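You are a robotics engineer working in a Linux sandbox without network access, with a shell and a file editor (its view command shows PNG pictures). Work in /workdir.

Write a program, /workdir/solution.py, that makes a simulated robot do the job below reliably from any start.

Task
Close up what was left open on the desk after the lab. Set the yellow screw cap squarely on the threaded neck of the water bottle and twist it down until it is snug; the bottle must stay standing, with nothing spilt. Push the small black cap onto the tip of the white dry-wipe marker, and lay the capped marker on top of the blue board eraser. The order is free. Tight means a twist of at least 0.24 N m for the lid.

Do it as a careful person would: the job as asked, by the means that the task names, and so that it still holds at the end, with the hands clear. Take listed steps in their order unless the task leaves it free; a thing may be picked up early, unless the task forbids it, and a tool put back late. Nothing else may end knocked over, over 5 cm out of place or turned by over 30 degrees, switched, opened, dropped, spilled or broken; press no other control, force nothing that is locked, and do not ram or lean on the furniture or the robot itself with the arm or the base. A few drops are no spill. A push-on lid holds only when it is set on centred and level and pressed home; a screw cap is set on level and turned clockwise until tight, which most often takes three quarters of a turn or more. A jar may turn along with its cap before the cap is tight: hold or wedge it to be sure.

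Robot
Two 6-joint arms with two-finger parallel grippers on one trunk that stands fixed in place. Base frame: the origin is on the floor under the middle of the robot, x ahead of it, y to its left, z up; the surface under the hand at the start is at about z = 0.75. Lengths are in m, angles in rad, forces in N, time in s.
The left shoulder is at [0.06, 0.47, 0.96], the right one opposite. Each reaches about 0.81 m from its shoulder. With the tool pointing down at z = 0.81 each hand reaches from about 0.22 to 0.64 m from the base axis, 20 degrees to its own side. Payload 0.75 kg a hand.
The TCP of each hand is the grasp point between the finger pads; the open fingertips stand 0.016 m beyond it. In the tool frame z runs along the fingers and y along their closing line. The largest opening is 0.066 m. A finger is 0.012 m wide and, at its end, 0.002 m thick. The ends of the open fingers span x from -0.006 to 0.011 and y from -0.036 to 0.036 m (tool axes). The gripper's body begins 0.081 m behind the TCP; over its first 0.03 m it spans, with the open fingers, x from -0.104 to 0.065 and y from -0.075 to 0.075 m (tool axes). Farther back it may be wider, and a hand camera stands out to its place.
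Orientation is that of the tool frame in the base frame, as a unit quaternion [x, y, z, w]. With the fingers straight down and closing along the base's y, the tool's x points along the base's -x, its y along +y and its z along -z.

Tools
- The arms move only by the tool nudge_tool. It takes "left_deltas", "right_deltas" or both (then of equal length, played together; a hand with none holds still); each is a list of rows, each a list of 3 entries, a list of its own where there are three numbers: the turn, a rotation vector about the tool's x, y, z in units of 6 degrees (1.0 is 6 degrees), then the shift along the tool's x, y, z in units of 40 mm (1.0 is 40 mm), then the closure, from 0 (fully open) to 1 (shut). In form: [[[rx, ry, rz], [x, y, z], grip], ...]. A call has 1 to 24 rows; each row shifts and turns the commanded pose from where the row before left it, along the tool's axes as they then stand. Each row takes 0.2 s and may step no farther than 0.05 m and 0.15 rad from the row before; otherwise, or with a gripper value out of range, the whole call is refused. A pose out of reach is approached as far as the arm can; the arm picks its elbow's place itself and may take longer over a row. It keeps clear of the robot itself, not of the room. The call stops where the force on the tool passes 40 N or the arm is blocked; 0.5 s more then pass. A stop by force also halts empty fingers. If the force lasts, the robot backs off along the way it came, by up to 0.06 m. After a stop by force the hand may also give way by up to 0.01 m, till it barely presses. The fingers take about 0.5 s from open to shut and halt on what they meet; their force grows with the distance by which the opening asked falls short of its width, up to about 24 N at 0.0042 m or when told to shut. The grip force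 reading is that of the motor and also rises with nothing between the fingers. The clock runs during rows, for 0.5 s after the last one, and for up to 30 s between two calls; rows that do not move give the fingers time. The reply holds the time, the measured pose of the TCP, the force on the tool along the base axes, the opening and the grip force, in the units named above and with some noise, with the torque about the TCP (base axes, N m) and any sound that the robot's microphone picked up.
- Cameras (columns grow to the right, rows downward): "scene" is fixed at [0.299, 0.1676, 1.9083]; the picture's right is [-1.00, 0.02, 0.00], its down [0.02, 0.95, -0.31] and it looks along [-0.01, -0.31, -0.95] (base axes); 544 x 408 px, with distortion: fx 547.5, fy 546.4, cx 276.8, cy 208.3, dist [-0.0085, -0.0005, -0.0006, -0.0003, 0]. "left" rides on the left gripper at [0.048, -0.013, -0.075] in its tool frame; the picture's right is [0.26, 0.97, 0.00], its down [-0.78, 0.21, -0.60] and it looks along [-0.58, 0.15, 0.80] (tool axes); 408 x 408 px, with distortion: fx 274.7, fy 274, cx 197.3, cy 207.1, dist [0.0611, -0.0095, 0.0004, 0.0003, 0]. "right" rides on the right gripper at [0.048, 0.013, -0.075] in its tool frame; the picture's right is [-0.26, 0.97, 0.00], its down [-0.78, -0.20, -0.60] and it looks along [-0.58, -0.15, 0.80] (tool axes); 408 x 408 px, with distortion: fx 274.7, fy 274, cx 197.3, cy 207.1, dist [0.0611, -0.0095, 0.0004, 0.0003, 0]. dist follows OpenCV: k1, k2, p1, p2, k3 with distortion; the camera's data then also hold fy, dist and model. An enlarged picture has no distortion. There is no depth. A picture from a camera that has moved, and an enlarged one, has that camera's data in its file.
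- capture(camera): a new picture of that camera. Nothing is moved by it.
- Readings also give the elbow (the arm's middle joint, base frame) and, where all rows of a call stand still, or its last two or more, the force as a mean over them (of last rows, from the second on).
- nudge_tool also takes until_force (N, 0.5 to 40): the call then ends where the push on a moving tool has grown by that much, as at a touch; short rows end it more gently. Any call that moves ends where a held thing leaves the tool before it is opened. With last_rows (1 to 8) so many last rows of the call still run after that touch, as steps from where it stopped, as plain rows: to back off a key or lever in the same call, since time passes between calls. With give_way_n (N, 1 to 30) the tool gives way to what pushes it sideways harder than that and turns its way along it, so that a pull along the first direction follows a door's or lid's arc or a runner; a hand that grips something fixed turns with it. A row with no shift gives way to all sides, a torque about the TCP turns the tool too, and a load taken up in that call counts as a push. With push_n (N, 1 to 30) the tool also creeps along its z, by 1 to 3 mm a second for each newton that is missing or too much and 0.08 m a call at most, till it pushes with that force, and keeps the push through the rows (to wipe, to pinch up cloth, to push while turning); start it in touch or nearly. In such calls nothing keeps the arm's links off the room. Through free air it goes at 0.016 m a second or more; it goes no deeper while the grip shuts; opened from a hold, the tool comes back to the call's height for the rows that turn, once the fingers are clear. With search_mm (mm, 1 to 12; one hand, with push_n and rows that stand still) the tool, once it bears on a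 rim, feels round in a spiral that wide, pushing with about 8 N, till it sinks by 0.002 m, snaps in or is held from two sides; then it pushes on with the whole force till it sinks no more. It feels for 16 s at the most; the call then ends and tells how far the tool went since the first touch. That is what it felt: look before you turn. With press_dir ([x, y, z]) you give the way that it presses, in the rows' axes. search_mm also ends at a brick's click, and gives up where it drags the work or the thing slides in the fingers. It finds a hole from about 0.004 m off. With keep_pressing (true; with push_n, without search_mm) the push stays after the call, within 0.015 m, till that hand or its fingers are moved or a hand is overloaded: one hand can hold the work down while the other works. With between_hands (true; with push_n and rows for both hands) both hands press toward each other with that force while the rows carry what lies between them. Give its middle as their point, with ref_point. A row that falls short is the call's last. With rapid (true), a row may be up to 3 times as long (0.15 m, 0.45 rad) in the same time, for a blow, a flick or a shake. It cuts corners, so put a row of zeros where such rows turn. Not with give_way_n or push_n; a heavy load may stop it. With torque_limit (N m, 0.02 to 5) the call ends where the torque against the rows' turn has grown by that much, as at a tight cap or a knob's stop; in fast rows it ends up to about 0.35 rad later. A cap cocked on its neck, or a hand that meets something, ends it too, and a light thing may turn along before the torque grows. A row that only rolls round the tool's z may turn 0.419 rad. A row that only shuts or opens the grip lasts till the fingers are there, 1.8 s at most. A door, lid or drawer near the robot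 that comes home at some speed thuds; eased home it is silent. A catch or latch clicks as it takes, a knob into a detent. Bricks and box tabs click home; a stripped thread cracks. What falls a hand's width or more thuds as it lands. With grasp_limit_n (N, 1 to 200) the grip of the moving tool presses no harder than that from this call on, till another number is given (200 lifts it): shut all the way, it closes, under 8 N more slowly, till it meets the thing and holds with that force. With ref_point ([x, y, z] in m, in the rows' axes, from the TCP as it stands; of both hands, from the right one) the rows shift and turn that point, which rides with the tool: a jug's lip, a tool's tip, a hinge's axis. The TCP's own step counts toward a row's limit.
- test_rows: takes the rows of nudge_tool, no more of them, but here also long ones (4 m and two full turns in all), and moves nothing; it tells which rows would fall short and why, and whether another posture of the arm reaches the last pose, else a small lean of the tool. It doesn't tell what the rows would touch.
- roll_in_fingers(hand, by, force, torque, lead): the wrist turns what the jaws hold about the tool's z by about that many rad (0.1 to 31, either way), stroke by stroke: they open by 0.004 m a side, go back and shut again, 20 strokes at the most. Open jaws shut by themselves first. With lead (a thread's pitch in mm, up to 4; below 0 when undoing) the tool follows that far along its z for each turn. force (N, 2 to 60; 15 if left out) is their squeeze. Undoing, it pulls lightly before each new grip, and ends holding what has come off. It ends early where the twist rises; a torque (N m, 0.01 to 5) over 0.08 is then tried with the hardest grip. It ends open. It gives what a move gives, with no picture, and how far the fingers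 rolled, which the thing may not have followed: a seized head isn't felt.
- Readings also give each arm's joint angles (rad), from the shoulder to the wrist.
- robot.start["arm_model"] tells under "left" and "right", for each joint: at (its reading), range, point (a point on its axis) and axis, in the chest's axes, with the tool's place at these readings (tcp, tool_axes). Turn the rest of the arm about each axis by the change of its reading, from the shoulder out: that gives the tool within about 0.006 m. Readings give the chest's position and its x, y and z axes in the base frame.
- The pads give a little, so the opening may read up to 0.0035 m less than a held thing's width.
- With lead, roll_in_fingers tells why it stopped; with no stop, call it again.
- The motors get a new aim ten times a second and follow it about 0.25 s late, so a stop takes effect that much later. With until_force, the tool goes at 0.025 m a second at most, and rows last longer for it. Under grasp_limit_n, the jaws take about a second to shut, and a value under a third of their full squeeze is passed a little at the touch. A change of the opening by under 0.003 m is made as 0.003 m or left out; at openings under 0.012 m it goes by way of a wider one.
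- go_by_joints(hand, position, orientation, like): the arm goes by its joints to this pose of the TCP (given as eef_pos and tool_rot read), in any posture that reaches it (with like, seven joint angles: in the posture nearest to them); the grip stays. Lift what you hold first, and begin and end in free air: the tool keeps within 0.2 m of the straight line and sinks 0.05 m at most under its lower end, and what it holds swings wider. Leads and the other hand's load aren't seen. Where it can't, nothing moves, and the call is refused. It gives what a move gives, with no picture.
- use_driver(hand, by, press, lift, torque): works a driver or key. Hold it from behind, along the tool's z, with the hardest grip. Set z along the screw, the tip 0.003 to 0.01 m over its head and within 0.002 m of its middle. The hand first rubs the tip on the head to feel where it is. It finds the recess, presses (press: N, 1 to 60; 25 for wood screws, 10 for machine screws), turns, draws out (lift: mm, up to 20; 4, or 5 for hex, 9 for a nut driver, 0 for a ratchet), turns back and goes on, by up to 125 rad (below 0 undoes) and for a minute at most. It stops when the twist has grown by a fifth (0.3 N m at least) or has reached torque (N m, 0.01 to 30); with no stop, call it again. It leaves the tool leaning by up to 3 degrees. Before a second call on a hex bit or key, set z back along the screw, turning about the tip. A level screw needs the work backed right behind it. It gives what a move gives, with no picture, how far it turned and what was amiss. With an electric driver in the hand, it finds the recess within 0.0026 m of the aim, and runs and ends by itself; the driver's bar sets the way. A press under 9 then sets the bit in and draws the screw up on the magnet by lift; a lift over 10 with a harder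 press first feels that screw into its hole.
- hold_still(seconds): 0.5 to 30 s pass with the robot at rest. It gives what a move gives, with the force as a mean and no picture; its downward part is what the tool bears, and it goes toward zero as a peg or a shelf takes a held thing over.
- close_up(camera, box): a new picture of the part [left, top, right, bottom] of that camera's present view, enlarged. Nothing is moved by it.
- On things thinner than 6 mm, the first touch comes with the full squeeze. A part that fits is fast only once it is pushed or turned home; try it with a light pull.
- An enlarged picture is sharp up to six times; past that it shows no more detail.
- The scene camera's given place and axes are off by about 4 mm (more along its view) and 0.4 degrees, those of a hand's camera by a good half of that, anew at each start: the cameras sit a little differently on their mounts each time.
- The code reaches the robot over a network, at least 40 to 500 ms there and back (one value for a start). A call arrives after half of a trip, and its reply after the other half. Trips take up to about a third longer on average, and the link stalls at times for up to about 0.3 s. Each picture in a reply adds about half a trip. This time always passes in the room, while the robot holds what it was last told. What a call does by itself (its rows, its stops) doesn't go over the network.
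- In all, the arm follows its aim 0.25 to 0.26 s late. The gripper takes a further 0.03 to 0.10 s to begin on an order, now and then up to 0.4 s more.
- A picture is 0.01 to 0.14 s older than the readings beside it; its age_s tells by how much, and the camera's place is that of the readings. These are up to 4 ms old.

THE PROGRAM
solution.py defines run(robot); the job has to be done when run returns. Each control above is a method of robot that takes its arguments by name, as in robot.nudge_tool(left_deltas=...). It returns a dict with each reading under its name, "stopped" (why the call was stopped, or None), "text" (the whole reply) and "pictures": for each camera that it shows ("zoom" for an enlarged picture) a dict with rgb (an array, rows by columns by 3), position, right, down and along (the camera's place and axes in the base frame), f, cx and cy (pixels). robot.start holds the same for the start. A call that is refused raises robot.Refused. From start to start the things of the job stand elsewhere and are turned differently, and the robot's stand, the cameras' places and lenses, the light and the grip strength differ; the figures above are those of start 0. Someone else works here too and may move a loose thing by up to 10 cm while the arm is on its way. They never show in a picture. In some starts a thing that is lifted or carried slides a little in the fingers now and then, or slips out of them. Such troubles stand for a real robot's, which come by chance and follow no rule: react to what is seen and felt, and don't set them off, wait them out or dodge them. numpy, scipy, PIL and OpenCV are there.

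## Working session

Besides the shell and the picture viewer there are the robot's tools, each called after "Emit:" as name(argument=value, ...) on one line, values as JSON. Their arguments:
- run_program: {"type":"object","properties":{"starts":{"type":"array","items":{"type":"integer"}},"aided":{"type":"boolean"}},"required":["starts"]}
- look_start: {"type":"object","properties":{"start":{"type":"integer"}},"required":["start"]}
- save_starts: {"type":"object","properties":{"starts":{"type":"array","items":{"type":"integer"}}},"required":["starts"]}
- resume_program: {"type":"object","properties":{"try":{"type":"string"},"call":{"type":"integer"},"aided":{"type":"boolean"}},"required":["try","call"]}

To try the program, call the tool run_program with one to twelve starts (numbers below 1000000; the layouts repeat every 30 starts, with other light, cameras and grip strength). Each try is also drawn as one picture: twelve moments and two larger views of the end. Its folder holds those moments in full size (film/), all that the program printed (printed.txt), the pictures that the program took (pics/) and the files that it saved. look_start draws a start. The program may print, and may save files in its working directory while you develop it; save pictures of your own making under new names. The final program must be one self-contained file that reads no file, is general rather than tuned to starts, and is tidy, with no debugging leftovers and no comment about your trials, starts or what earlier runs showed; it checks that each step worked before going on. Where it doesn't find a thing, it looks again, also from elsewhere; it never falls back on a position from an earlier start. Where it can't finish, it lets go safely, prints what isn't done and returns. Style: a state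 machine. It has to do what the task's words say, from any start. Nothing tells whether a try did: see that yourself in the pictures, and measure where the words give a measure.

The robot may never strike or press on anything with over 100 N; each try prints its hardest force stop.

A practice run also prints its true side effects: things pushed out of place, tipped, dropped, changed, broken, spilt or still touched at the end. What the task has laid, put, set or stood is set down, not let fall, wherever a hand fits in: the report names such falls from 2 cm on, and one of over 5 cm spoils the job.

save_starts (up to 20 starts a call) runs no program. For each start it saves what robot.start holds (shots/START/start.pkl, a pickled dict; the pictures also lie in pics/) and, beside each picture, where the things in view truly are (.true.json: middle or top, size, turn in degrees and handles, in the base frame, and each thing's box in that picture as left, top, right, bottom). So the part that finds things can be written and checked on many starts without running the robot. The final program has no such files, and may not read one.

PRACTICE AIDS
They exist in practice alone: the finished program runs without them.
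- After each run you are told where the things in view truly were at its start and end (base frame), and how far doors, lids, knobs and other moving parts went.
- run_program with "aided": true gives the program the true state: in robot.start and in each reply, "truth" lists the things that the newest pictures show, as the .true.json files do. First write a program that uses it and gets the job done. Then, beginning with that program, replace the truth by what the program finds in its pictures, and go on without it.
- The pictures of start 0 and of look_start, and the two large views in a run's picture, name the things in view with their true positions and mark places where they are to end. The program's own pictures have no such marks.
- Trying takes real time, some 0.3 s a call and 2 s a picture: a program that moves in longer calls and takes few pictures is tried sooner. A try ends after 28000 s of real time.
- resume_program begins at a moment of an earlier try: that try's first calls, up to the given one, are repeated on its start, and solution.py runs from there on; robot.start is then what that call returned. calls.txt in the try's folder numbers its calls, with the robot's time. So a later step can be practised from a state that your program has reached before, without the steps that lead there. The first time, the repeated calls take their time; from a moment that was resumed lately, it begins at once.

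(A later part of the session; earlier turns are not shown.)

```bash
cd /workdir; sed -n 322,360p src/b_vision.py; sed -n 1,16p src/c_arm.py; cat src/d_things.py
```

```text
    x = np.zeros(len(spread))
    for search_share in (1.0, 0.5, 0.25, 0.0, 0.0):
        pose, found, total, in_sight = pose_of(x), [], 0, 0
        for view in views:
            if view.pose.local(pose.p)[2] < 0.02:
                continue
            size = view.pixel_size(pose.p)
            reach = int(np.clip(search * search_share / size, 2, 40))
            for part in parts:
                points, normals = part.edges(view, pose)
                total += len(points)
                shown = view.shows(pose.place(points)) if len(points) else np.zeros(0, bool)
                if not shown.any():
                    continue
                points, normals = points[shown], normals[shown]
                pixels = view.project(pose.place(points))
                offset = find_edges(view, pixels, normals, part.score, reach, part.least)
                ok = ~np.isnan(offset)
                in_sight += len(points)
                found.append((view, points[ok], normals[ok], pixels[ok] + normals[ok] * offset[ok, None],
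                              max(0.5, 0.25 * MM / size)))
        if sum(len(entry[1]) for entry in found) < 8:
            return Fit(pose)

        def distances(y):
            placed = pose_of(y)
            return np.concatenate([np.sum((v.project(placed.place(p)) - e) * n, 1) / noise
                                   for v, p, n, e, noise in found])

        softness = 1 + 6 * search_share

        def misfit(y):
            d = distances(y)
            return np.r_[np.sign(d) * softness * np.sqrt(np.log1p((d / softness) ** 2)), y / spread]

        x = least_squares(misfit, x, x_scale=spread, max_nfev=25).x
    return Fit(pose_of(x), in_sight / total, float(np.sum(np.abs(distances(x)) < 2.2)) / in_sight)


# ---------------------------------------------------------------------- arms

FULL_OPENING = 0.066
FINGERTIP = 0.016
CAMERA_SEAT = {
    "left": Pose([0.048, -0.013, -0.075], [[0.2566, -0.7762, -0.5759], [0.9665, 0.2061, 0.1529],
                                           [0.0, -0.5958, 0.8031]]),
    "right": Pose([0.048, 0.013, -0.075], [[-0.2566, -0.7762, -0.5759], [0.9665, -0.2061, -0.1529],
                                           [0.0, -0.5958, 0.8031]]),
}
FINGER = np.array([(-72, -20, 22, 5, 26), (-46, -28, 33, 5, 26), (-10, -9, 17, 2, 13), (16, -1.3, 8.8, 0, 2)]) * MM
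HAND_BOXES = np.array([(-22, 20, -75, 75, -96, -72), (20, 64, -25, 25, -90, -66), (-35, 20, -25, 25, -130, -95),
                       (-104, -40, -25, 25, -135, -98), (-24, 24, -30, 30, -200, -130)]) * MM


def finger_shape(side, opening):
# -------------------------------------------------------------------- things

def between(low, high):
    return lambda points, eye: (points[:, 2] >= low * MM - 1e-6) & (points[:, 2] <= high * MM + 1e-6)


def facing(points, eye):
    return points[:, :2] @ unit(eye[:2]) > -2 * MM


def box(x, y, low, high):
    return np.array([[a * x, b * y, z] for a in (-1, 1) for b in (-1, 1) for z in (low, high)]) * MM


class Shape:
    """A thing's bulk, as (radius, z) pairs in millimetres, and the parts whose outlines show.

    With `stretch` it is not round but drawn out along x by so much to either side.
    """

    def __init__(self, profile, parts, stretch=0):
        self.radii, self.heights = np.array(profile, float).T * MM
        self.parts, self.stretch = parts, stretch * MM
        self.radius, self.length = self.radii[0], self.heights[-1]
        levels = np.linspace(0, self.length, int(self.length / 0.012) + 2)
        self.points = np.vstack([ring(np.interp(z, self.heights, self.radii), z, 12) for z in levels])
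        if stretch:
            self.points = box(stretch + profile[0][0], profile[0][0], 0, profile[-1][1])

    def gap(self, points):
        """The distance of points, in the thing's own frame, from its bulk; below 0 inside."""
        x, y, z = np.abs(points[:, 0]), np.abs(points[:, 1]), points[:, 2]
        across = np.maximum(x - self.stretch, y) if self.stretch else np.hypot(x, y)
        return corner_gap(across - np.interp(z, self.heights, self.radii), np.maximum(-z, z - self.length))


def corner_gap(a, b):
    return np.hypot(np.maximum(a, 0), np.maximum(b, 0)) + np.minimum(np.maximum(a, b), 0)


NECK_TOP, LID_SEAT = 0.213, 0.204
NIB_TOP, NOSE_TOP, CAP_SEAT = 0.123, 0.111, 0.1
LID_BODY, CAP_BODY = turned((15.7, 0), (15.35, 11.2), (14, 12.7)), turned((9.5, 0), (9.5, 34))
COLLAR = Outline(turned((15.4, 198.2), (16, 199.2), (15.4, 200.2)), yellowness, 0.12, facing)
BARREL = [Outline(turned((8, 0), (8.5, 3), (8.5, 21)), whiteness, 0.15, between(0, 20)),
          Outline(turned((8.7, 20), (8.7, 83)), whiteness, 0.15, between(21, 82)),
          Border(8.7, 83, -1, blackness, 0.2)]
NOSE = [Border(8.6, 92, 1, blackness, 0.2), Outline(turned((8.5, 92), (8.5, 100)), whiteness, 0.15, between(93, 99)),
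        Outline(turned((6, 101), (5.5, 113)), whiteness, 0.15, between(103, 112))]

LID = Shape([(15.7, 0), (15.7, 13)], [Outline(LID_BODY, yellowness, 0.12)])
CAP = Shape([(9.5, 0), (11, 8), (11, 34)], [Outline(CAP_BODY, blackness, 0.12)])
BOTTLE = Shape([(32, 0), (32, 125), (27, 147), (14, 186), (16, 199), (14, 202), (14, 213)], [COLLAR])
CLOSED_BOTTLE = Shape([(32, 0), (32, 125), (27, 147), (14, 186), (16, 199), (16, 218)],
                      [Outline(LID_BODY + LID_SEAT * UP, yellowness, 0.12, between(208, 220)), COLLAR])
MARKER = Shape([(8.5, 0), (8.5, 99), (5.6, 101), (5.6, 113), (2.5, 123)], BARREL + NOSE)
CAPPED_MARKER = Shape([(8.5, 0), (8.5, 99), (11, 108), (11, 134)],
                      BARREL + NOSE[:1] + [Outline(CAP_BODY + CAP_SEAT * UP, blackness, 0.12, between(103, 135))])
ERASER = Shape([(22.5, 0), (22.5, 28)], [Outline(np.vstack([box(55, 22.5, 0, 8), box(53, 21.5, 8, 25),
                                                            box(51, 19, 25, 28)]), blackness, 0.15)], 32.5)


class Thing:
    """A thing of the job; its pose has the origin in its foot and z along its axis."""

    def __init__(self, name, shape, colour, least_merit):
        self.name, self.shape, self.colour, self.least_merit = name, shape, colour, least_merit
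        self.pose = None

    def gap(self, points):
        return self.shape.gap(self.pose.local(points))

    @property
    def middle(self):
        return self.pose.place(UP * self.shape.length / 2)

    @property
    def upright(self):
        return self.pose.axis[2] > 0.9


def without(view, things):
    """The view, with these things marked as hiding what lies behind them."""
    view = copy.copy(view)
    for thing in things:
        view.hide(thing.pose.place(thing.shape.points), 2)
    return view


def standing(shape, spot, angle=0.0):
    return Pose([spot[0], spot[1], DESK_Z], rot_z(angle))


def lying(shape, spot, angle, level=DESK_Z):
    """The pose on its side, with the middle over `spot` and the axis toward `angle`."""
    middle = np.array([spot[0], spot[1], level + shape.radius])
    return Pose(middle - heading(angle) * shape.length / 2, frame(heading(angle), UP))


def fit_resting(views, shape, guess, search):
    """Fits a thing that may have been shifted and turned on what it rests on."""
    middle = guess.place(UP * shape.length / 2)
    round_top = abs(guess.axis[2]) > 0.9 and not shape.stretch

    def pose_of(x):
        return Pose(middle + [x[0], x[1], 0], rot_z(x[2])) @ Pose(guess.p - middle, guess.R)

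    return fit_outline(views, shape.parts, pose_of, np.array([search, search, 1e-4 if round_top else 0.1]), search)


# ------------------------------------------------------------ finding things

def is_yellow(rgb, wood):
    r, g, b = channels(rgb)
    return ((g - (r + b) / 2 - 2 * np.maximum(g - r, 0)) / (r + 20) - 0.025) / 0.06


def is_blue(rgb, wood):
    return (blueness(rgb) - 0.08) / 0.08


def is_black(rgb, wood):
    return (0.55 - channels(rgb).max(0) / wood[0]) / 0.15


def is_white(rgb, wood):
    return (whiteness(rgb) - whiteness(wood) - 0.25) / 0.2


class Grid:
    """A grid over the part of the desk that the right hand works on."""

    CELL, ORIGIN, SIZE = 2 * MM, np.array([0.14, -0.56]), (290, 360)
    TO_METRES = np.array([[CELL, 0, ORIGIN[0]], [0, CELL, ORIGIN[1]], [0, 0, 1]])

    @classmethod
    def votes(cls, views, colour, z):
        """For each cell at this height, the share of the views that see the colour there."""
        total, weight = 0.0, 0.2
        for view in views:
            layers = np.dstack([np.clip(colour(view.rgb, view.wood), 0, 1) * ~view.hidden, ~view.hidden])
            seen = cv2.warpPerspective(layers.astype(np.float32), view.homography(z) @ cls.TO_METRES, cls.SIZE,
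                                       flags=cv2.INTER_LINEAR | cv2.WARP_INVERSE_MAP)
            total, weight = total + seen[..., 0], weight + seen[..., 1]
        return total / weight

    @classmethod
    def read(cls, values, points):
        cells = np.round((np.atleast_2d(points)[:, :2] - cls.ORIGIN) / cls.CELL).astype(int)
        column, row = np.clip(cells, 0, np.array(cls.SIZE) - 1).T
        return values[row, column]

    @classmethod
    def points(cls, z):
        """The cells' middles, row by row."""
        x, y = np.meshgrid(np.arange(cls.SIZE[0]), np.arange(cls.SIZE[1]))
        return np.stack([x.ravel(), y.ravel(), np.zeros(x.size)], -1) * cls.CELL + np.r_[cls.ORIGIN, z]

    @classmethod
    def peaks(cls, votes, length, width, hole=0, count=3):
        """The best places and angles for a patch of this size (mm); round if it has no length."""
        span = int(max(length, width) / 2 * MM / cls.CELL) + 8
        x, y = np.meshgrid(*[np.arange(-span, span + 1) * cls.CELL / MM] * 2)
        angles = np.arange(0, np.pi, np.pi / 24) if length else [0.0]
        scores = []
        for a in angles:
            u, v = np.abs(x * np.cos(a) + y * np.sin(a)), np.abs(y * np.cos(a) - x * np.sin(a))
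            out = np.maximum(u - length / 2, v - width / 2) if length else np.hypot(x, y) - width / 2
            inside, around = (out < 0) & (np.hypot(x, y) >= hole / 2), (out > 4) & (out < 11)
            scores.append(cv2.filter2D(votes, -1, inside / inside.sum() - around / around.sum()))
        best, which = np.max(scores, 0), np.argmax(scores, 0)
        for _ in range(count):
            row, column = np.unravel_index(best.argmax(), best.shape)
            if best[row, column] < 0.15:
                return
            yield best[row, column], cls.ORIGIN + cls.CELL * np.array([column, row]), angles[which[row, column]]
            cv2.circle(best, (int(column), int(row)), span, 0, -1)


def guesses(thing, views):
    """Poses at which the views show the thing's colour in its size, each with a score."""
    shape, width = thing.shape, 2 * thing.shape.radius / MM

    def peaks(height, *patch):
        return Grid.peaks(Grid.votes(views, thing.colour, DESK_Z + height * MM), *patch)

    if shape is ERASER:
        return [(s, standing(shape, spot, a)) for s, spot, a in peaks(22, 106, 43)]
    if shape in (BOTTLE, CLOSED_BOTTLE):
        return [(s, standing(shape, spot)) for s, spot, _ in peaks(199, 0, 33, 25)]
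    if shape in (LID, CAP):
        length = shape.length / MM
        return ([(s, standing(shape, spot)) for s, spot, _ in peaks(length / 2, 0, width)]
                + [(s, lying(shape, spot, a)) for s, spot, a in peaks(width / 2, length, width)])
    found = [(s, standing(shape, spot)) for s, spot, _ in peaks(45, 0, width)]
    for level in (DESK_Z, DESK_Z + ERASER.length):
        black = Grid.votes(views, is_black, level + shape.radius)
        for s, spot, a in peaks((level - DESK_Z + shape.radius) / MM, 83, width):
            for way in (a, a + np.pi):
                pose = lying(shape, spot + heading(way)[:2] * (shape.length / 2 - 0.0415), way, level)
                band = Grid.read(black, pose.place(np.outer([0.084, 0.087, 0.090], UP))).max()
                found.append((s * min(1.0, 0.3 + band), pose))
    return found


def find(thing, views):
    """The thing's pose as the views show it, or None."""
    fits = [(score, fit_resting(views, thing.shape, guess, 5 * MM)) for score, guess in guesses(thing, views)]
    merit, pose = max(((score * fit.agreed, fit.pose) for score, fit in fits), key=lambda pair: pair[0],
                      default=(0.0, None))
    return pose if merit > thing.least_merit else None


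def clip_direction(views, cap):
    """The direction in which the clip stands out from an upright cap."""
    angles = np.arange(0, 2 * np.pi, np.pi / 18)
    points = cap.p + np.array([[11.3 * MM * heading(a) + z * MM * UP for z in (14, 22, 30)] for a in angles])
    doubt = np.zeros(len(angles))
    for view in views:
        shown = view.shows(points.reshape(-1, 3)).reshape(points.shape[:2])
        pixels = view.project(points).astype(np.float32)
        colours = cv2.remap(view.rgb.astype(np.float32), pixels[..., 0], pixels[..., 1], cv2.INTER_LINEAR)
        doubt += np.sum(shown * (1 - np.clip(is_black(colours, view.wood), 0, 1)), 1) / view.pixel_size(cap.p)
    return heading(angles[np.argmin(doubt + 0.3 * (np.roll(doubt, 1) + np.roll(doubt, -1)))])
```

```bash
cd /workdir; cat src/e_plan.py
```

```text
# ------------------------------------------------------------------ planning

PADS = np.array([3.5, 0.0, 11.0]) * MM
BACK_OFF = 0.04


def hold(angle, spot, depth):
    """A thing's pose in the tool frame: its axis at `angle` from the fingers', the pads `spot` along it."""
    axes = rot_y(angle)
    return Pose([PADS[0], 0, depth] - spot * axes[:, 2], axes)


def top_hold(tips):
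    """A hold from straight above, with the fingertips so high over the thing's foot."""
    return hold(np.pi, tips, FINGERTIP)


def side_holds(shape, degrees, spots):
    """Holds across a round thing that keep the fingertips off the desk while it lies."""
    reach = min(shape.radius, 9.5 * MM) - 2 * MM
    return [hold(a, spot, FINGERTIP - (reach - 5 * MM * abs(np.cos(a))) / abs(np.sin(a)))
            for a in np.array(degrees) * DEG for spot in spots]


def width_in(shape, held):
    """How wide the thing is between the pads."""
    return 2 * np.interp(held.local(PADS)[2], shape.heights, shape.radii)


def opening_for(shape, held):
    return min(width_in(shape, held) + 0.016, FULL_OPENING)


def lift_for(shape):
    return 0.014 if shape in (BOTTLE, CLOSED_BOTTLE) else 0.045


def tool_for(pose, held, closing):
    """The tool pose that has a round thing at `pose`, with the fingers closing about along `closing`."""
    return Pose(pose.p, frame(pose.axis, closing)) @ Pose(held.p, frame(held.axis, [0, 1, 0])).inverse()


def tools_for(pose, held):
    if abs(pose.axis[2]) > 0.9:
        lines = [heading(a) for a in np.arange(0, 2 * np.pi, np.pi / 12)]
    else:
        lines = [np.cross(UP, pose.axis), np.cross(pose.axis, UP)]
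    return [tool for tool in (tool_for(pose, held, line) for line in lines) if tool.axis[2] < -0.1]


def backed(tool, distance=BACK_OFF):
    return tool.moved(-distance * tool.axis)


def raised(tool, distance):
    return tool.moved(distance * UP)


Grasp = namedtuple("Grasp", "held tool ease")
Transfer = namedtuple("Transfer", "thing grasp goal tool support")


class Room:
    """What stands where, and which poses and ways of the arms keep clear of it."""

    def __init__(self, things):
        self.things = things
        self.bare = None
        self.other_arm = None
        self.random = np.random.default_rng(0)

    @contextmanager
    def supposing(self, thing, pose):
        actual, thing.pose = thing.pose, pose
        try:
            yield
        finally:
            thing.pose = actual

    def mind(self, arm, tool):
        """Takes the arm that does not move, at this tool pose, as an obstacle."""
        points = arm.bulk(joints_for(arm.shoulder, tool), tool, FULL_OPENING)[0]
        skin = points[-10:, None] + 0.04 * np.vstack([np.eye(3), -np.eye(3)])
        self.other_arm = cKDTree(np.vstack([points, skin.reshape(-1, 3)]))

    def placed(self):
        return [thing for thing in self.things if thing.pose is not None]

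    def unblocked(self, view, thing, support=None):
        """The view, with the other things marked that stand in front of this one."""
        def distance(other):
            return np.linalg.norm(other.middle - view.pose.p)

        return without(view, [other for other in self.placed()
                              if other is not support and distance(other) < distance(thing)])

    def map_bare_desk(self, views):
        """Notes for each place how far the bare desk top reaches around it; the job's things don't count."""
        bare = Grid.votes(views, lambda rgb, wood: is_wood(rgb), DESK_Z) > 0.4
        for thing in self.placed():
            bare |= (thing.gap(Grid.points(DESK_Z + 5 * MM)) < 0.012).reshape(bare.shape)
        bare = shrink(grow(bare, 7), 7)
        self.bare = cv2.distanceTransform(bare.astype(np.uint8), cv2.DIST_L2, 5) * Grid.CELL

    def spots(self, thing, needed, ample, near):
        """Places on the desk with `needed` room around them; roomy ones (up to `ample`) and near ones first."""
        points = Grid.points(DESK_Z + 5 * MM).reshape(*Grid.SIZE[::-1], 3)[::8, ::8].reshape(-1, 3)
        with self.supposing(thing, None):
            room = np.minimum(Grid.read(self.bare, points), self.gap(points, arms=False))
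        merit = np.minimum(room, ample) - 0.1 * np.linalg.norm(near[:2] - points[:, :2], axis=1)
        return [points[k] for k in np.argsort(-merit) if room[k] >= needed]

    def gap(self, points, support=None, arms=True):
        """The distance of points from the things, the robot's platform, and the rim of the working space."""
        x, y, z = points.T
        gaps = [corner_gap(x - 0.18, z - 0.833), corner_gap(y + 0.495, z - 0.94),
                np.minimum(0.67 - x - y, 1.14 - x + y) / np.sqrt(2)]
        gaps += [thing.gap(points) for thing in self.placed() if thing is not support]
        if arms and self.other_arm is not None:
            gaps.append(self.other_arm.query(points, distance_upper_bound=0.09)[0] - 0.012)
        return np.min(gaps, 0)

    @staticmethod
    def posture(arm, tool):
        """Joint angles for a tool pose if the arm takes it with ease, else None."""
        q = joints_for(arm.shoulder, tool)
        if q is None or np.any(q < JOINT_LOW + 0.14) or np.any(q > JOINT_HIGH - 0.14):
            return None
        return q if q[2] > 0.86 and q[4] > 0.26 and abs(q[3]) < 2.45 else None

    def clearance(self, arm, tool, opening, load=None, support=None, q=None):
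        """How much more room than needed the arm and its load (points in the tool frame) have."""
        q = self.posture(arm, tool) if q is None else q
        if q is None:
            return -1.0
        points, beside, above = arm.bulk(q, tool, opening)
        low = points[:, 2] - DESK_Z if support is None else np.minimum(points[:, 2] - DESK_Z, support.gap(points))
        spare, headroom = np.min(self.gap(points, support) - beside), np.min(low - above)
        if load is not None:
            carried = tool.place(load)
            spare = min(spare, np.min(self.gap(carried, support)) - 5 * MM)
            headroom = min(headroom, carried[:, 2].min() - DESK_Z + 3 * MM)
            if Grid.read(self.bare, carried.mean(0))[0] <= 0:
                headroom = min(headroom, -2 * MM)
        return spare if headroom >= 0 else min(spare, headroom)

    def ease(self, arm, thing, held, tool, support=None):
        """How well the hand can take the thing, or leave it, at this tool pose; None if it cannot."""
        q, opening = self.posture(arm, tool), opening_for(thing.shape, held)
        if q is None:
            return None
        with self.supposing(thing, tool @ held):
            if any(self.clearance(arm, backed(tool, d), opening, None, support) < 0 for d in (0, 0.02, BACK_OFF)):
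                return None
        with self.supposing(thing, None):
            spare = min(self.clearance(arm, raised(tool, d), opening, held.place(thing.shape.points), support)
                        for d in (0, lift_for(thing.shape)))
        if spare < 0:
            return None
        return min(spare, 0.02) / 0.02 + min(q[4], 0.7) + min(q[2], 1.1) - 0.1 * abs(q[3]) - 0.03 * abs(q[5])

    def grasps(self, arm, thing, holds, support=None, allowed=None):
        """The ways to take a thing while the hand's camera looks down on it, the easiest first."""
        found = []
        for rank, held in enumerate(holds):
            for tool in tools_for(thing.pose, held):
                if (tool @ arm.camera).axis[2] < -0.3 and (allowed is None or allowed(tool)):
                    ease = self.ease(arm, thing, held, tool, support)
                    if ease is not None:
                        found.append(Grasp(held, tool, ease - 0.03 * rank))
        return sorted(found, key=lambda grasp: -grasp.ease)

    def transfer(self, arm, thing, grasps, goals, support=None, then=None):
        """A way to move the thing to the first of the goals from which `then` is possible; or None."""
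        lift = lift_for(thing.shape)
        for goal in goals if grasps else []:
            options = []
            for grasp, tool in self.pairings(thing, grasps, goal):
                ease = self.ease(arm, thing, grasp.held, tool, support)
                if ease is not None:
                    options.append((grasp.ease + ease - 0.1 * effort(arm, grasp.tool, tool), grasp, tool))
            with self.supposing(thing, goal):
                if not options or (then is not None and not then()):
                    continue
            for _, grasp, tool in sorted(options, key=lambda option: -option[0])[:3]:
                with self.supposing(thing, None):
                    if self.route(arm, raised(grasp.tool, lift), raised(tool, lift), width_in(thing.shape, grasp.held),
                                  grasp.held.place(thing.shape.points), 120):
                        return Transfer(thing, grasp, goal, tool, support)
        return None

    @staticmethod
    def pairings(thing, grasps, goal):
        """Grasps, each with a tool pose that has the thing at the goal. The bottle is never turned."""
        if thing.shape in (BOTTLE, CLOSED_BOTTLE):
            return [(grasp, grasp.tool.moved(goal.p - thing.pose.p)) for grasp in grasps[:6]]
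        return [(grasp, tool) for grasp in grasps[:14] for tool in tools_for(goal, grasp.held)]

    def is_clear(self, arm, legs, start, goal, opening, load):
        """Whether a way is clear; the margin grows with the distance from its ends."""
        poses = [pose for leg in legs for pose in leg]
        slack = min(0.0, self.clearance(arm, start, opening, load, q=joints_for(arm.shoulder, start)))
        for index in self.random.permutation(len(poses)):
            pose = poses[index]
            q = joints_for(arm.shoulder, pose)
            if q is None or q[2] < 0.78 or q[4] < 0.2 or np.any(q < JOINT_LOW + 0.1) or np.any(q > JOINT_HIGH - 0.1):
                return False
            gone, left = (np.linalg.norm(pose.gap_to(end) * [1, 1, 1, 0.1, 0.1, 0.1]) for end in (start, goal))
            if self.clearance(arm, pose, opening, load, q=q) < min(8 * MM, 0.2 * left, 0.2 * gone + slack) - 1e-4:
                return False
        return True

    def detours(self, arm, start, goal, tries):
        """Lists of waypoints, from plain and low ones to wide and high ones."""
        direct = leg_between(arm, start, goal)
        top = max(start.p[2], goal.p[2])
        yield []
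        for attempt in range(tries if direct else 0):
            wide, high = 0.03 + 0.002 * min(attempt, 50), 0.003 * max(0, min(attempt - 40, 100))
            if attempt % 4 == 0 and top + high > min(start.p[2], goal.p[2]) + 0.02:
                points = [raised(end, top + high - end.p[2]) for end in (start, goal)]
                points = [pose.moved(flat(arm.shoulder - pose.p) * self.random.uniform(0, wide)) for pose in points]
            else:
                picks = sorted(self.random.integers(len(direct), size=1 + attempt % 2))
                points = [direct[k].moved(flat(self.random.normal(0, wide, 3)) + UP * self.random.uniform(
                    0, top + high - direct[k].p[2] + 1e-6), UP * self.random.normal(0, 6 * wide)) for k in picks]
            yield points

    def route(self, arm, start, goal, opening, load=None, tries=400):
        """A clear way between two tool poses as a list of legs, or None."""
        for points in self.detours(arm, start, goal, tries):
            stops = [start, *points, goal]
            legs = [leg_between(arm, first, second) for first, second in zip(stops, stops[1:])]
            if all(legs) and self.is_clear(arm, legs, start, goal, opening, load):
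                return legs
        return None


def effort(arm, first, second):
    return np.abs(joints_for(arm.shoulder, first) - joints_for(arm.shoulder, second)).sum()


def leg_between(arm, first, second):
    """Tool poses on a straight line, turned as they are when the joints go evenly."""
    q0, q1 = joints_for(arm.shoulder, first), joints_for(arm.shoulder, second)
    if q0 is None or q1 is None:
        return []
    count = int(max(np.linalg.norm(second.p - first.p) / 0.025, np.linalg.norm(q1 - q0) / 0.13)) + 1
    return [Pose(first.p + t * (second.p - first.p), chain(arm.shoulder, q0 + t * (q1 - q0))[0].R)
            for t in np.arange(1, count + 1) / count]
```

```bash
cd /workdir; cat src/f_job.py src/g_states.py
```

```text
# -------------------------------------------------------------------- skills

RIGHT_ASIDE = Pose([0.3, -0.6, 1.2], pointing(-30 * DEG))
LEFT_ASIDE = Pose([0.2, 0.3, 1.15], pointing(0))
LOOKOUTS = [[Pose(p, pointing(yaw * DEG, lean * DEG)) for *p, yaw, lean in poses] for poses in (
    [(0.27, -0.33, 1.12, 20, -15), (0.42, -0.34, 1.09, 120, -15), (0.38, -0.22, 1.08, 45, -8),
     (0.25, -0.18, 1.12, -40, -15)],
    [(0.24, -0.38, 1.17, 60, -10), (0.33, -0.4, 1.15, 0, -10), (0.43, -0.2, 1.06, -30, -10),
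     (0.33, -0.14, 1.08, -90, -15)])]
BOTTLE_WEIGHT = 4.0


def centred(held):
    """The hold after the closing fingers have drawn the thing into their middle."""
    axis, spot = unit(held.axis * [1, 0, 1]), held.local(PADS)[2]
    return Pose((held.p + spot * held.axis) * [1, 0, 1] - spot * axis, frame(axis, [0, 1, 0]))


class Hands:
    """Looking at things, taking them and setting them down."""

    def __init__(self, robot):
        self.robot, self.desk = robot, DeskMap()
        self.right, self.left = Arm(robot, "right", self.desk), Arm(robot, "left", self.desk)
        self.bottle = Thing("bottle", BOTTLE, is_yellow, 0.1)
        self.eraser = Thing("eraser", ERASER, is_blue, 0.3)
        self.lid = Thing("screw cap", LID, is_yellow, 0.25)
        self.marker = Thing("marker", MARKER, is_white, 0.3)
        self.cap = Thing("marker cap", CAP, is_black, 0.5)
        self.room = Room([self.bottle, self.eraser, self.lid, self.marker, self.cap])
        self.views = []
        self.carried = self.held = self.grip_width = self.taken_from = None

    def map_desk(self):
        """Takes the desk's grain from enlarged pictures of the scene camera."""
        whole = View(self.robot.start["pictures"]["scene"])
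        corners = whole.project([[x, y, DESK_Z] for x, y in (
            (0.17, -0.17), (0.51, 0.15), (0.78, -0.12), (0.5, -0.45), (0.17, -0.5))])
        size = np.array(whole.size)
        low, high, tile = np.maximum(corners.min(0), 0), np.minimum(corners.max(0), size), size / 3
        lefts, tops = (np.clip(np.linspace(a, b - t, int(np.ceil((b - a) / (t - 8)))), 0, s - t)
                       for a, b, t, s in zip(low, high, tile, size))
        for left in lefts:
            for top in tops:
                box = [int(v) for v in (left, top, left + tile[0], top + tile[1])]
                self.desk.add(View(self.robot.close_up(camera="scene", box=box)["pictures"]["zoom"]))

    def look_around(self):
        """Finds all things from above, from further places if one is missing."""
        self.views = []
        for lookouts in LOOKOUTS:
            for lookout in lookouts:
                self.travel(self.right, lookout)
                self.right.grip(FULL_OPENING)
                self.views.append(self.right.look())
            for thing in self.room.things:
                thing.pose = None
            for thing in self.room.things:
                tall = [self.bottle] if self.bottle.pose is not None else []
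                thing.pose = find(thing, [without(view, tall) for view in self.views])
            if len(self.room.placed()) == len(self.room.things):
                break
        self.room.map_bare_desk([without(view, self.room.placed()) for view in self.views])

    def travel(self, arm, goal):
        other = self.left if arm is self.right else self.right
        load = self.held.place(self.carried.shape.points) if arm is self.right and self.carried else None
        self.room.mind(other, other.pose)
        legs = self.room.route(arm, arm.pose, goal, arm.opening, load)
        if legs is None:
            raise Setback(f"no clear way for the {arm.side} arm")
        for leg in legs:
            arm.follow([arm.joints(pose) for pose in leg])

    def close_view(self, shape, pose, margin):
        points = pose.place(np.vstack([part.body for part in shape.parts]))
        middle = (points.min(0) + points.max(0)) / 2
        return self.right.look(middle, 2 * (np.linalg.norm(points - middle, axis=1).max() + margin))

    def sight(self, thing, support=None, search=8 * MM):
        """Measures where a thing stands, close to where it is thought to be."""
        self.right.look()
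        view = self.room.unblocked(self.close_view(thing.shape, thing.pose, search + 4 * MM), thing, support)
        if self.carried:
            view.hide((self.right.pose @ self.held).place(self.carried.shape.points), 6)
        fit = fit_resting([view], thing.shape, thing.pose, search)
        if not fit.holds(0.25, 0.42):
            raise Setback(f"the {thing.name} is not where it was")
        thing.pose = fit.pose

    def examine(self, thing, support=None):
        """Goes to a place above a thing and looks whether it stands as it should."""
        arm, top = self.right, thing.pose.place(thing.shape.points)[:, 2].max()
        for height in (0.07, 0.15, 0.25):
            above = flat(thing.middle) + (top + height) * UP
            tools = [Pose(above - 0.04 * heading(yaw), pointing(yaw)) for yaw in np.arange(0, 2 * np.pi, np.pi / 6)]
            tools = [tool for tool in tools if self.room.clearance(arm, tool, FULL_OPENING) > 8 * MM]
            if tools:
                self.travel(arm, min(tools, key=lambda tool: effort(arm, arm.pose, tool)))
                break
        self.sight(thing, support)

    def still_holds(self):
        return abs(self.right.opening - self.grip_width) < 4 * MM

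    def check_hold(self):
        if not self.still_holds():
            raise Setback(f"the {self.carried.name} has slipped out of the fingers")

    def sight_in_hand(self):
        """Measures how the carried thing sits in the fingers; tells whether it could be made out."""
        self.check_hold()
        shape, held, tool = self.carried.shape, self.held, self.right.pose
        view = self.close_view(shape, tool @ held, 8 * MM)

        def pose_of(x):
            return tool @ Pose(PADS + x[:3], turn(x[3:])) @ Pose(held.p - PADS, held.R)

        fit = fit_outline([view], shape.parts, pose_of, np.array([0.002, 0.0007, 0.002, 0.01, 0.06, 0.01]), 5 * MM)
        if fit.holds(0.25, 0.5):
            self.held = tool.inverse() @ fit.pose
        return fit.holds(0.25, 0.5)

    def close_on(self, arm, thing, grasp, limit=200):
        """Brings the open fingers the last way around a thing and shuts them."""
        tool = tool_for(thing.pose, grasp.held, grasp.tool.R[:, 1])
        arm.move(backed(tool, 4 * MM), 0.01)
        arm.settle(tool, 0.7 * MM)
        arm.grip(0, limit)
        if not -6 * MM < arm.opening - width_in(thing.shape, grasp.held) < 4 * MM:
            raise Setback(f"the fingers did not close on the {thing.name} as expected")

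    def seize(self, thing, grasp, support=None):
        """Takes hold of a thing with the right hand, looking at it on the way."""
        arm, opening = self.right, opening_for(thing.shape, grasp.held)
        for distance in (0.1, BACK_OFF):
            stop = backed(tool_for(thing.pose, grasp.held, grasp.tool.R[:, 1]), distance)
            if distance == BACK_OFF or self.room.clearance(arm, stop, opening) > 4 * MM:
                arm.grip(opening)
                self.travel(arm, stop)
                self.sight(thing, support)
        self.close_on(arm, thing, grasp)
        self.carried, self.held, self.grip_width = thing, centred(arm.pose.inverse() @ thing.pose), arm.opening
        self.taken_from, thing.pose = thing.pose, None

    def take(self, thing, grasp, support=None):
        arm = self.right
        self.seize(thing, grasp, support)
        arm.weight = BOTTLE_WEIGHT if thing is self.bottle else 0.0
        arm.move(raised(arm.pose, lift_for(thing.shape)), 0.01)
        self.check_hold()
        self.sight_in_hand()

    def let_go(self):
        """Opens the fingers and draws them back."""
        arm, shape = self.right, self.carried.shape
        self.carried, arm.weight = None, 0.0
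        arm.grip(opening_for(shape, self.held))
        arm.move(backed(arm.pose), 0.01)

    def put(self, goal, closing, support=None):
        """Carries the thing to a goal pose, on the desk or on a support, and sets it down there."""
        arm, thing = self.right, self.carried
        self.travel(arm, raised(tool_for(goal, self.held, closing), lift_for(thing.shape)))
        if support is None:
            arm.look()
        else:
            on_support = support.pose.inverse() @ goal
            self.sight(support)
            goal = support.pose @ on_support
        self.sight_in_hand()
        tool = tool_for(goal, self.held, closing)
        arm.move(raised(tool, 4 * MM), 0.01)
        arm.settle(raised(tool, 3 * MM), 0.8 * MM, loose=UP)
        for _ in range(3):
            if arm.pose.p[2] > tool.p[2]:
                arm.dip(arm.pose.p[2] - tool.p[2] + MM)
        self.check_hold()
        thing.pose = Pose(goal.p + flat((arm.pose @ self.held).p - goal.p), goal.R)
        self.let_go()

    def height_over(self, base):
        return (self.right.pose @ self.held).p[2] - base.pose.p[2]

    def mate(self, base, closing, top, rim):
        """Lowers the carried cap over its base, again and again until it sinks past the rim."""
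        arm = self.right

        def tool_at(height, aside=0.0):
            return tool_for(base.pose.moved(UP * height + aside), self.held, closing)

        self.travel(arm, tool_at(top + 0.03))
        self.sight(base)
        for attempt in range(20):
            if attempt % 5 == 0:
                arm.move(tool_at(top + 0.012), 0.006)
                if not self.sight_in_hand():
                    raise Setback(f"the {self.carried.name} sits badly in the fingers")
                self.sight(base, search=4 * MM)
                arm.move(tool_at(top + 5 * MM), 0.004)
                if top > rim:
                    arm.settle(tool_at(top + 4 * MM), MM, loose=UP)
            aside = heading(2.4 * attempt) * 0.7 * MM * (attempt % 5 > 1)
            arm.move(tool_at(rim + 4.5 * MM, aside), 0.004)
            arm.settle(tool_at(rim + 3.5 * MM, aside), 0.45 * MM, loose=UP)
            for least in (1.0, 2.5):
                arm.dip(self.height_over(base) - rim + 5.5 * MM)
                self.check_hold()
                if self.height_over(base) < rim - 2.5 * MM:
                    return
                if self.height_over(base) > rim - least * MM:
                    break
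        raise Setback(f"the {self.carried.name} did not go onto the {base.name}")


# ------------------------------------------------------------- state machine

LID_HOLD, CAP_HOLD, NECK_HOLD = top_hold(3 * MM), top_hold(12 * MM), top_hold(0.193)
PRESS_HOLD, PRESS_OPENING = top_hold(CAPPED_MARKER.length), 8 * MM
STEADY_HOLD = hold(98 * DEG, 0.152, 2 * MM)
LEVEL_HOLDS = side_holds(MARKER, (90, 75, 105, 65, 115, 57, 123, -90, -75, -105, -65, -115, -57, -123), (0.062, 0.04))
RAISING_HOLDS = side_holds(MARKER, (-135, -130, -125), (0.046,))
LOWERING_HOLDS = side_holds(MARKER, (125, 130, 135), (0.058,))
BETWEEN_HANDS = np.array([0.38, -0.14])
TIGHT = 0.42
MOST_SETBACKS = 12


class Job(Hands):
    """Each state does one step and gives the next state; `decide` picks it from what is known."""

    def __init__(self, robot):
        super().__init__(robot)
        self.plan = None
        self.home = None
        self.capped = self.tight = False
        self.setbacks = 0

    def step(self, state):
        try:
            return state()
        except (Setback, self.robot.Refused) as trouble:
            print(f"{state.__name__}: {trouble}")
            return None

    # What can be done next

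    def within_reach(self, spots):
        return [spot for spot in spots if 0.3 < np.linalg.norm(flat(spot - self.right.shoulder)) < 0.53]

    def cap_grasps(self):
        return self.room.grasps(self.right, self.cap, [CAP_HOLD],
                                allowed=lambda tool: abs(tool.R[:, 1] @ self.clip) < 0.55)

    def closing_over(self, base, held, heights, roll=0.0):
        """The best closing line for holding a cap over its base, the wrist rolled about so far; or None."""
        arm, options = self.right, []
        for tool in tools_for(base.pose.moved(UP * heights[0]), held):
            with self.room.supposing(base, None):
                spare = min(self.room.clearance(arm, raised(tool, h - heights[0]), 0.048) for h in heights)
            if spare >= 0:
                options.append((min(spare, 0.015) - 0.01 * abs(joints_for(arm.shoulder, tool)[5] - roll), tool))
        return max(options, key=lambda option: option[0])[1].R[:, 1] if options else None

    def can_be_capped(self):
        return self.closing_over(self.marker, CAP_HOLD, (CAP_SEAT, NIB_TOP + 0.03)) is not None and self.cap_grasps()

    def plan_standing(self):
        marker = self.marker
        grasps = self.room.grasps(self.right, marker, RAISING_HOLDS)
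        spots = self.within_reach(self.room.spots(marker, 0.05, 0.12, marker.middle)) if grasps else []
        return self.room.transfer(self.right, marker, grasps, [standing(MARKER, spot) for spot in spots[:60:2]],
                                  then=self.can_be_capped)

    def plan_laying(self, then):
        marker = self.marker
        grasps = self.room.grasps(self.right, marker, LOWERING_HOLDS if marker.upright else LEVEL_HOLDS)
        spots = self.within_reach(self.room.spots(marker, 0.07, 0.12, marker.middle))
        goals = [lying(marker.shape, spot, a) for spot in spots[:42:3] for a in np.arange(0, 2 * np.pi, np.pi / 8)]
        return self.room.transfer(self.right, marker, grasps, goals, then=then)

    def plan_onto_eraser(self):
        marker, eraser = self.marker, self.eraser
        along = azimuth(eraser.pose.R[:, 0])
        goals = [lying(marker.shape, eraser.pose.p, along + a, DESK_Z + ERASER.length) for a in (0, np.pi)]
        return self.room.transfer(self.right, marker, self.room.grasps(self.right, marker, LEVEL_HOLDS), goals, eraser)

    def plan_bottle(self, spots, then=None):
        bottle = self.bottle
        return self.room.transfer(self.right, bottle, self.room.grasps(self.right, bottle, [NECK_HOLD]),
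                                  [standing(bottle.shape, spot) for spot in spots], then=then)

    def steadying_grasp(self):
        """A hold of the left hand on the bottle that lets the right hand fetch and turn the screw cap."""
        room, found = self.room, None
        room.other_arm = None
        for grasp in room.grasps(self.left, self.bottle, [STEADY_HOLD])[:3]:
            if min(room.clearance(self.left, backed(grasp.tool, d), FULL_OPENING) for d in (0.07, 0.1)) > 0:
                room.mind(self.left, grasp.tool)
                if room.grasps(self.right, self.lid, [LID_HOLD]) and self.closing_over(
                        self.bottle, LID_HOLD, (LID_SEAT, NECK_TOP + 0.03)) is not None:
                    found = grasp
                    break
        room.mind(self.left, self.left.pose)
        return found

    def marker_is_laid(self):
        x, y, z = np.abs(self.eraser.pose.local(self.marker.middle))
        return self.capped and x < 0.03 and y < 0.015 and z > ERASER.length and not self.marker.upright

    def marker_step(self):
        """The next state of the marker's job with its plan, or None where there is no room for it."""
        if self.capped:
            options = [(self.lay_on_eraser, lambda: not self.marker.upright and self.plan_onto_eraser()),
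                       (self.lay_down, lambda: self.plan_laying(self.plan_onto_eraser))]
        elif self.marker.upright:
            options = [(self.press_cap, lambda: self.marker.shape is CAPPED_MARKER),
                       (self.set_cap_on, self.can_be_capped)]
        else:
            options = [(self.stand_up, self.plan_standing), (self.lay_down, lambda: self.plan_laying(self.plan_standing))]
        return first_possible(options)

    def bottle_step(self):
        """The next state of the bottle's job with its plan, or None."""
        if self.tight:
            spots = [self.home.p + d * heading(a) for d in (0, 0.015, 0.03) for a in np.arange(6 if d else 1)]
            return first_possible([(self.shift_bottle, lambda: self.plan_bottle(spots))])
        spots = self.room.spots(self.bottle, 0.05, 0.06, BETWEEN_HANDS)
        return first_possible([(self.steady_bottle, self.steadying_grasp),
                               (self.shift_bottle, lambda: self.plan_bottle(spots[:120], self.steadying_grasp))])

    # States

    def start(self):
        self.left.move(LEFT_ASIDE, 0.04)
        self.travel(self.right, RIGHT_ASIDE)
        self.map_desk()
        return self.survey

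    def survey(self):
        self.look_around()
        self.clip = clip_direction([self.room.unblocked(view, self.cap) for view in self.views], self.cap.pose)
        return self.decide

    def decide(self):
        self.room.mind(self.left, self.left.pose)
        step = None
        if not self.marker_is_laid():
            spots = self.room.spots(self.bottle, 0.05, 0.06, self.bottle.middle)
            step = self.marker_step() or first_possible(
                [(self.shift_bottle, lambda: self.plan_bottle(spots[:200:4], self.marker_step))])
        if step is None and not (self.tight and np.linalg.norm(self.bottle.pose.p - self.home.p) < 0.04):
            step = self.bottle_step()
        if step is None:
            return None
        state, self.plan = step
        return state

    def carry_out(self):
        thing, grasp, goal, tool, support = self.plan
        self.take(thing, grasp)
        self.put(goal, tool.R[:, 1], support)

    def lay_down(self):
        self.carry_out()
        self.examine(self.plan.thing)
        return self.decide

    def stand_up(self):
        self.carry_out()
        self.examine(self.plan.thing)
        return self.decide

    def set_cap_on(self):
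        arm, marker = self.right, self.marker
        self.take(self.cap, self.cap_grasps()[0])
        closing = self.closing_over(marker, CAP_HOLD, (CAP_SEAT, NIB_TOP + 0.03))
        self.mate(marker, closing, NIB_TOP, NOSE_TOP)
        arm.dip(self.height_over(marker) - CAP_SEAT + MM)
        arm.bear(tool_for(marker.pose, self.held, closing), 0)
        marker.shape = CAPPED_MARKER
        self.let_go()
        return self.press_cap

    def press_cap(self):
        arm, marker = self.right, self.marker
        self.sight(marker)
        arm.grip(PRESS_OPENING)
        tool = tool_for(marker.pose, PRESS_HOLD, arm.pose.R[:, 1])
        arm.move(raised(tool, 5 * MM), 0.006)
        arm.settle(raised(tool, 4 * MM), 0.7 * MM, loose=UP)
        arm.dip(arm.pose.p[2] - tool.p[2] + MM)
        for push in range(3, 31, 3):
            arm.bear(tool, push)
            if "snap" in arm.reply["text"]:
                self.capped = True
                break
        for share in (0.5, 0):
            arm.bear(tool, share * push)
        arm.move(raised(tool, 0.03), 0.008)
        arm.grip(FULL_OPENING)
        self.sight(marker)
        if not self.capped:
            raise Setback("the marker cap did not snap home")
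        return self.decide

    def lay_on_eraser(self):
        self.carry_out()
        self.sight(self.marker, self.eraser)
        return self.decide

    def shift_bottle(self):
        self.home = self.home or self.bottle.pose
        self.carry_out()
        self.sight(self.bottle)
        return self.decide

    def steady_bottle(self):
        arm, grasp = self.left, self.plan
        self.home = self.home or self.bottle.pose
        self.examine(self.bottle)
        located = False
        for distance, height in ((0.1, 0.08), (0.1, 0), (BACK_OFF, 0)):
            tool = tool_for(self.bottle.pose, grasp.held, grasp.tool.R[:, 1])
            self.travel(arm, raised(backed(tool, distance), height))
            located = arm.look().located or located
        self.sight(self.bottle)
        self.close_on(arm, self.bottle, grasp)
        self.sight(self.bottle)
        return self.set_lid_on

    def set_lid_on(self):
        self.room.mind(self.left, self.left.pose)
        self.take(self.lid, self.room.grasps(self.right, self.lid, [LID_HOLD])[0])
        closing = self.closing_over(self.bottle, LID_HOLD, (LID_SEAT, NECK_TOP + 0.03), -2.7)
        self.mate(self.bottle, closing, NECK_TOP, NECK_TOP)
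        return self.screw_lid

    def screw_lid(self):
        return None


def first_possible(options):
    for state, planner in options:
        plan = planner()
        if plan:
            return state, plan
    return None
```

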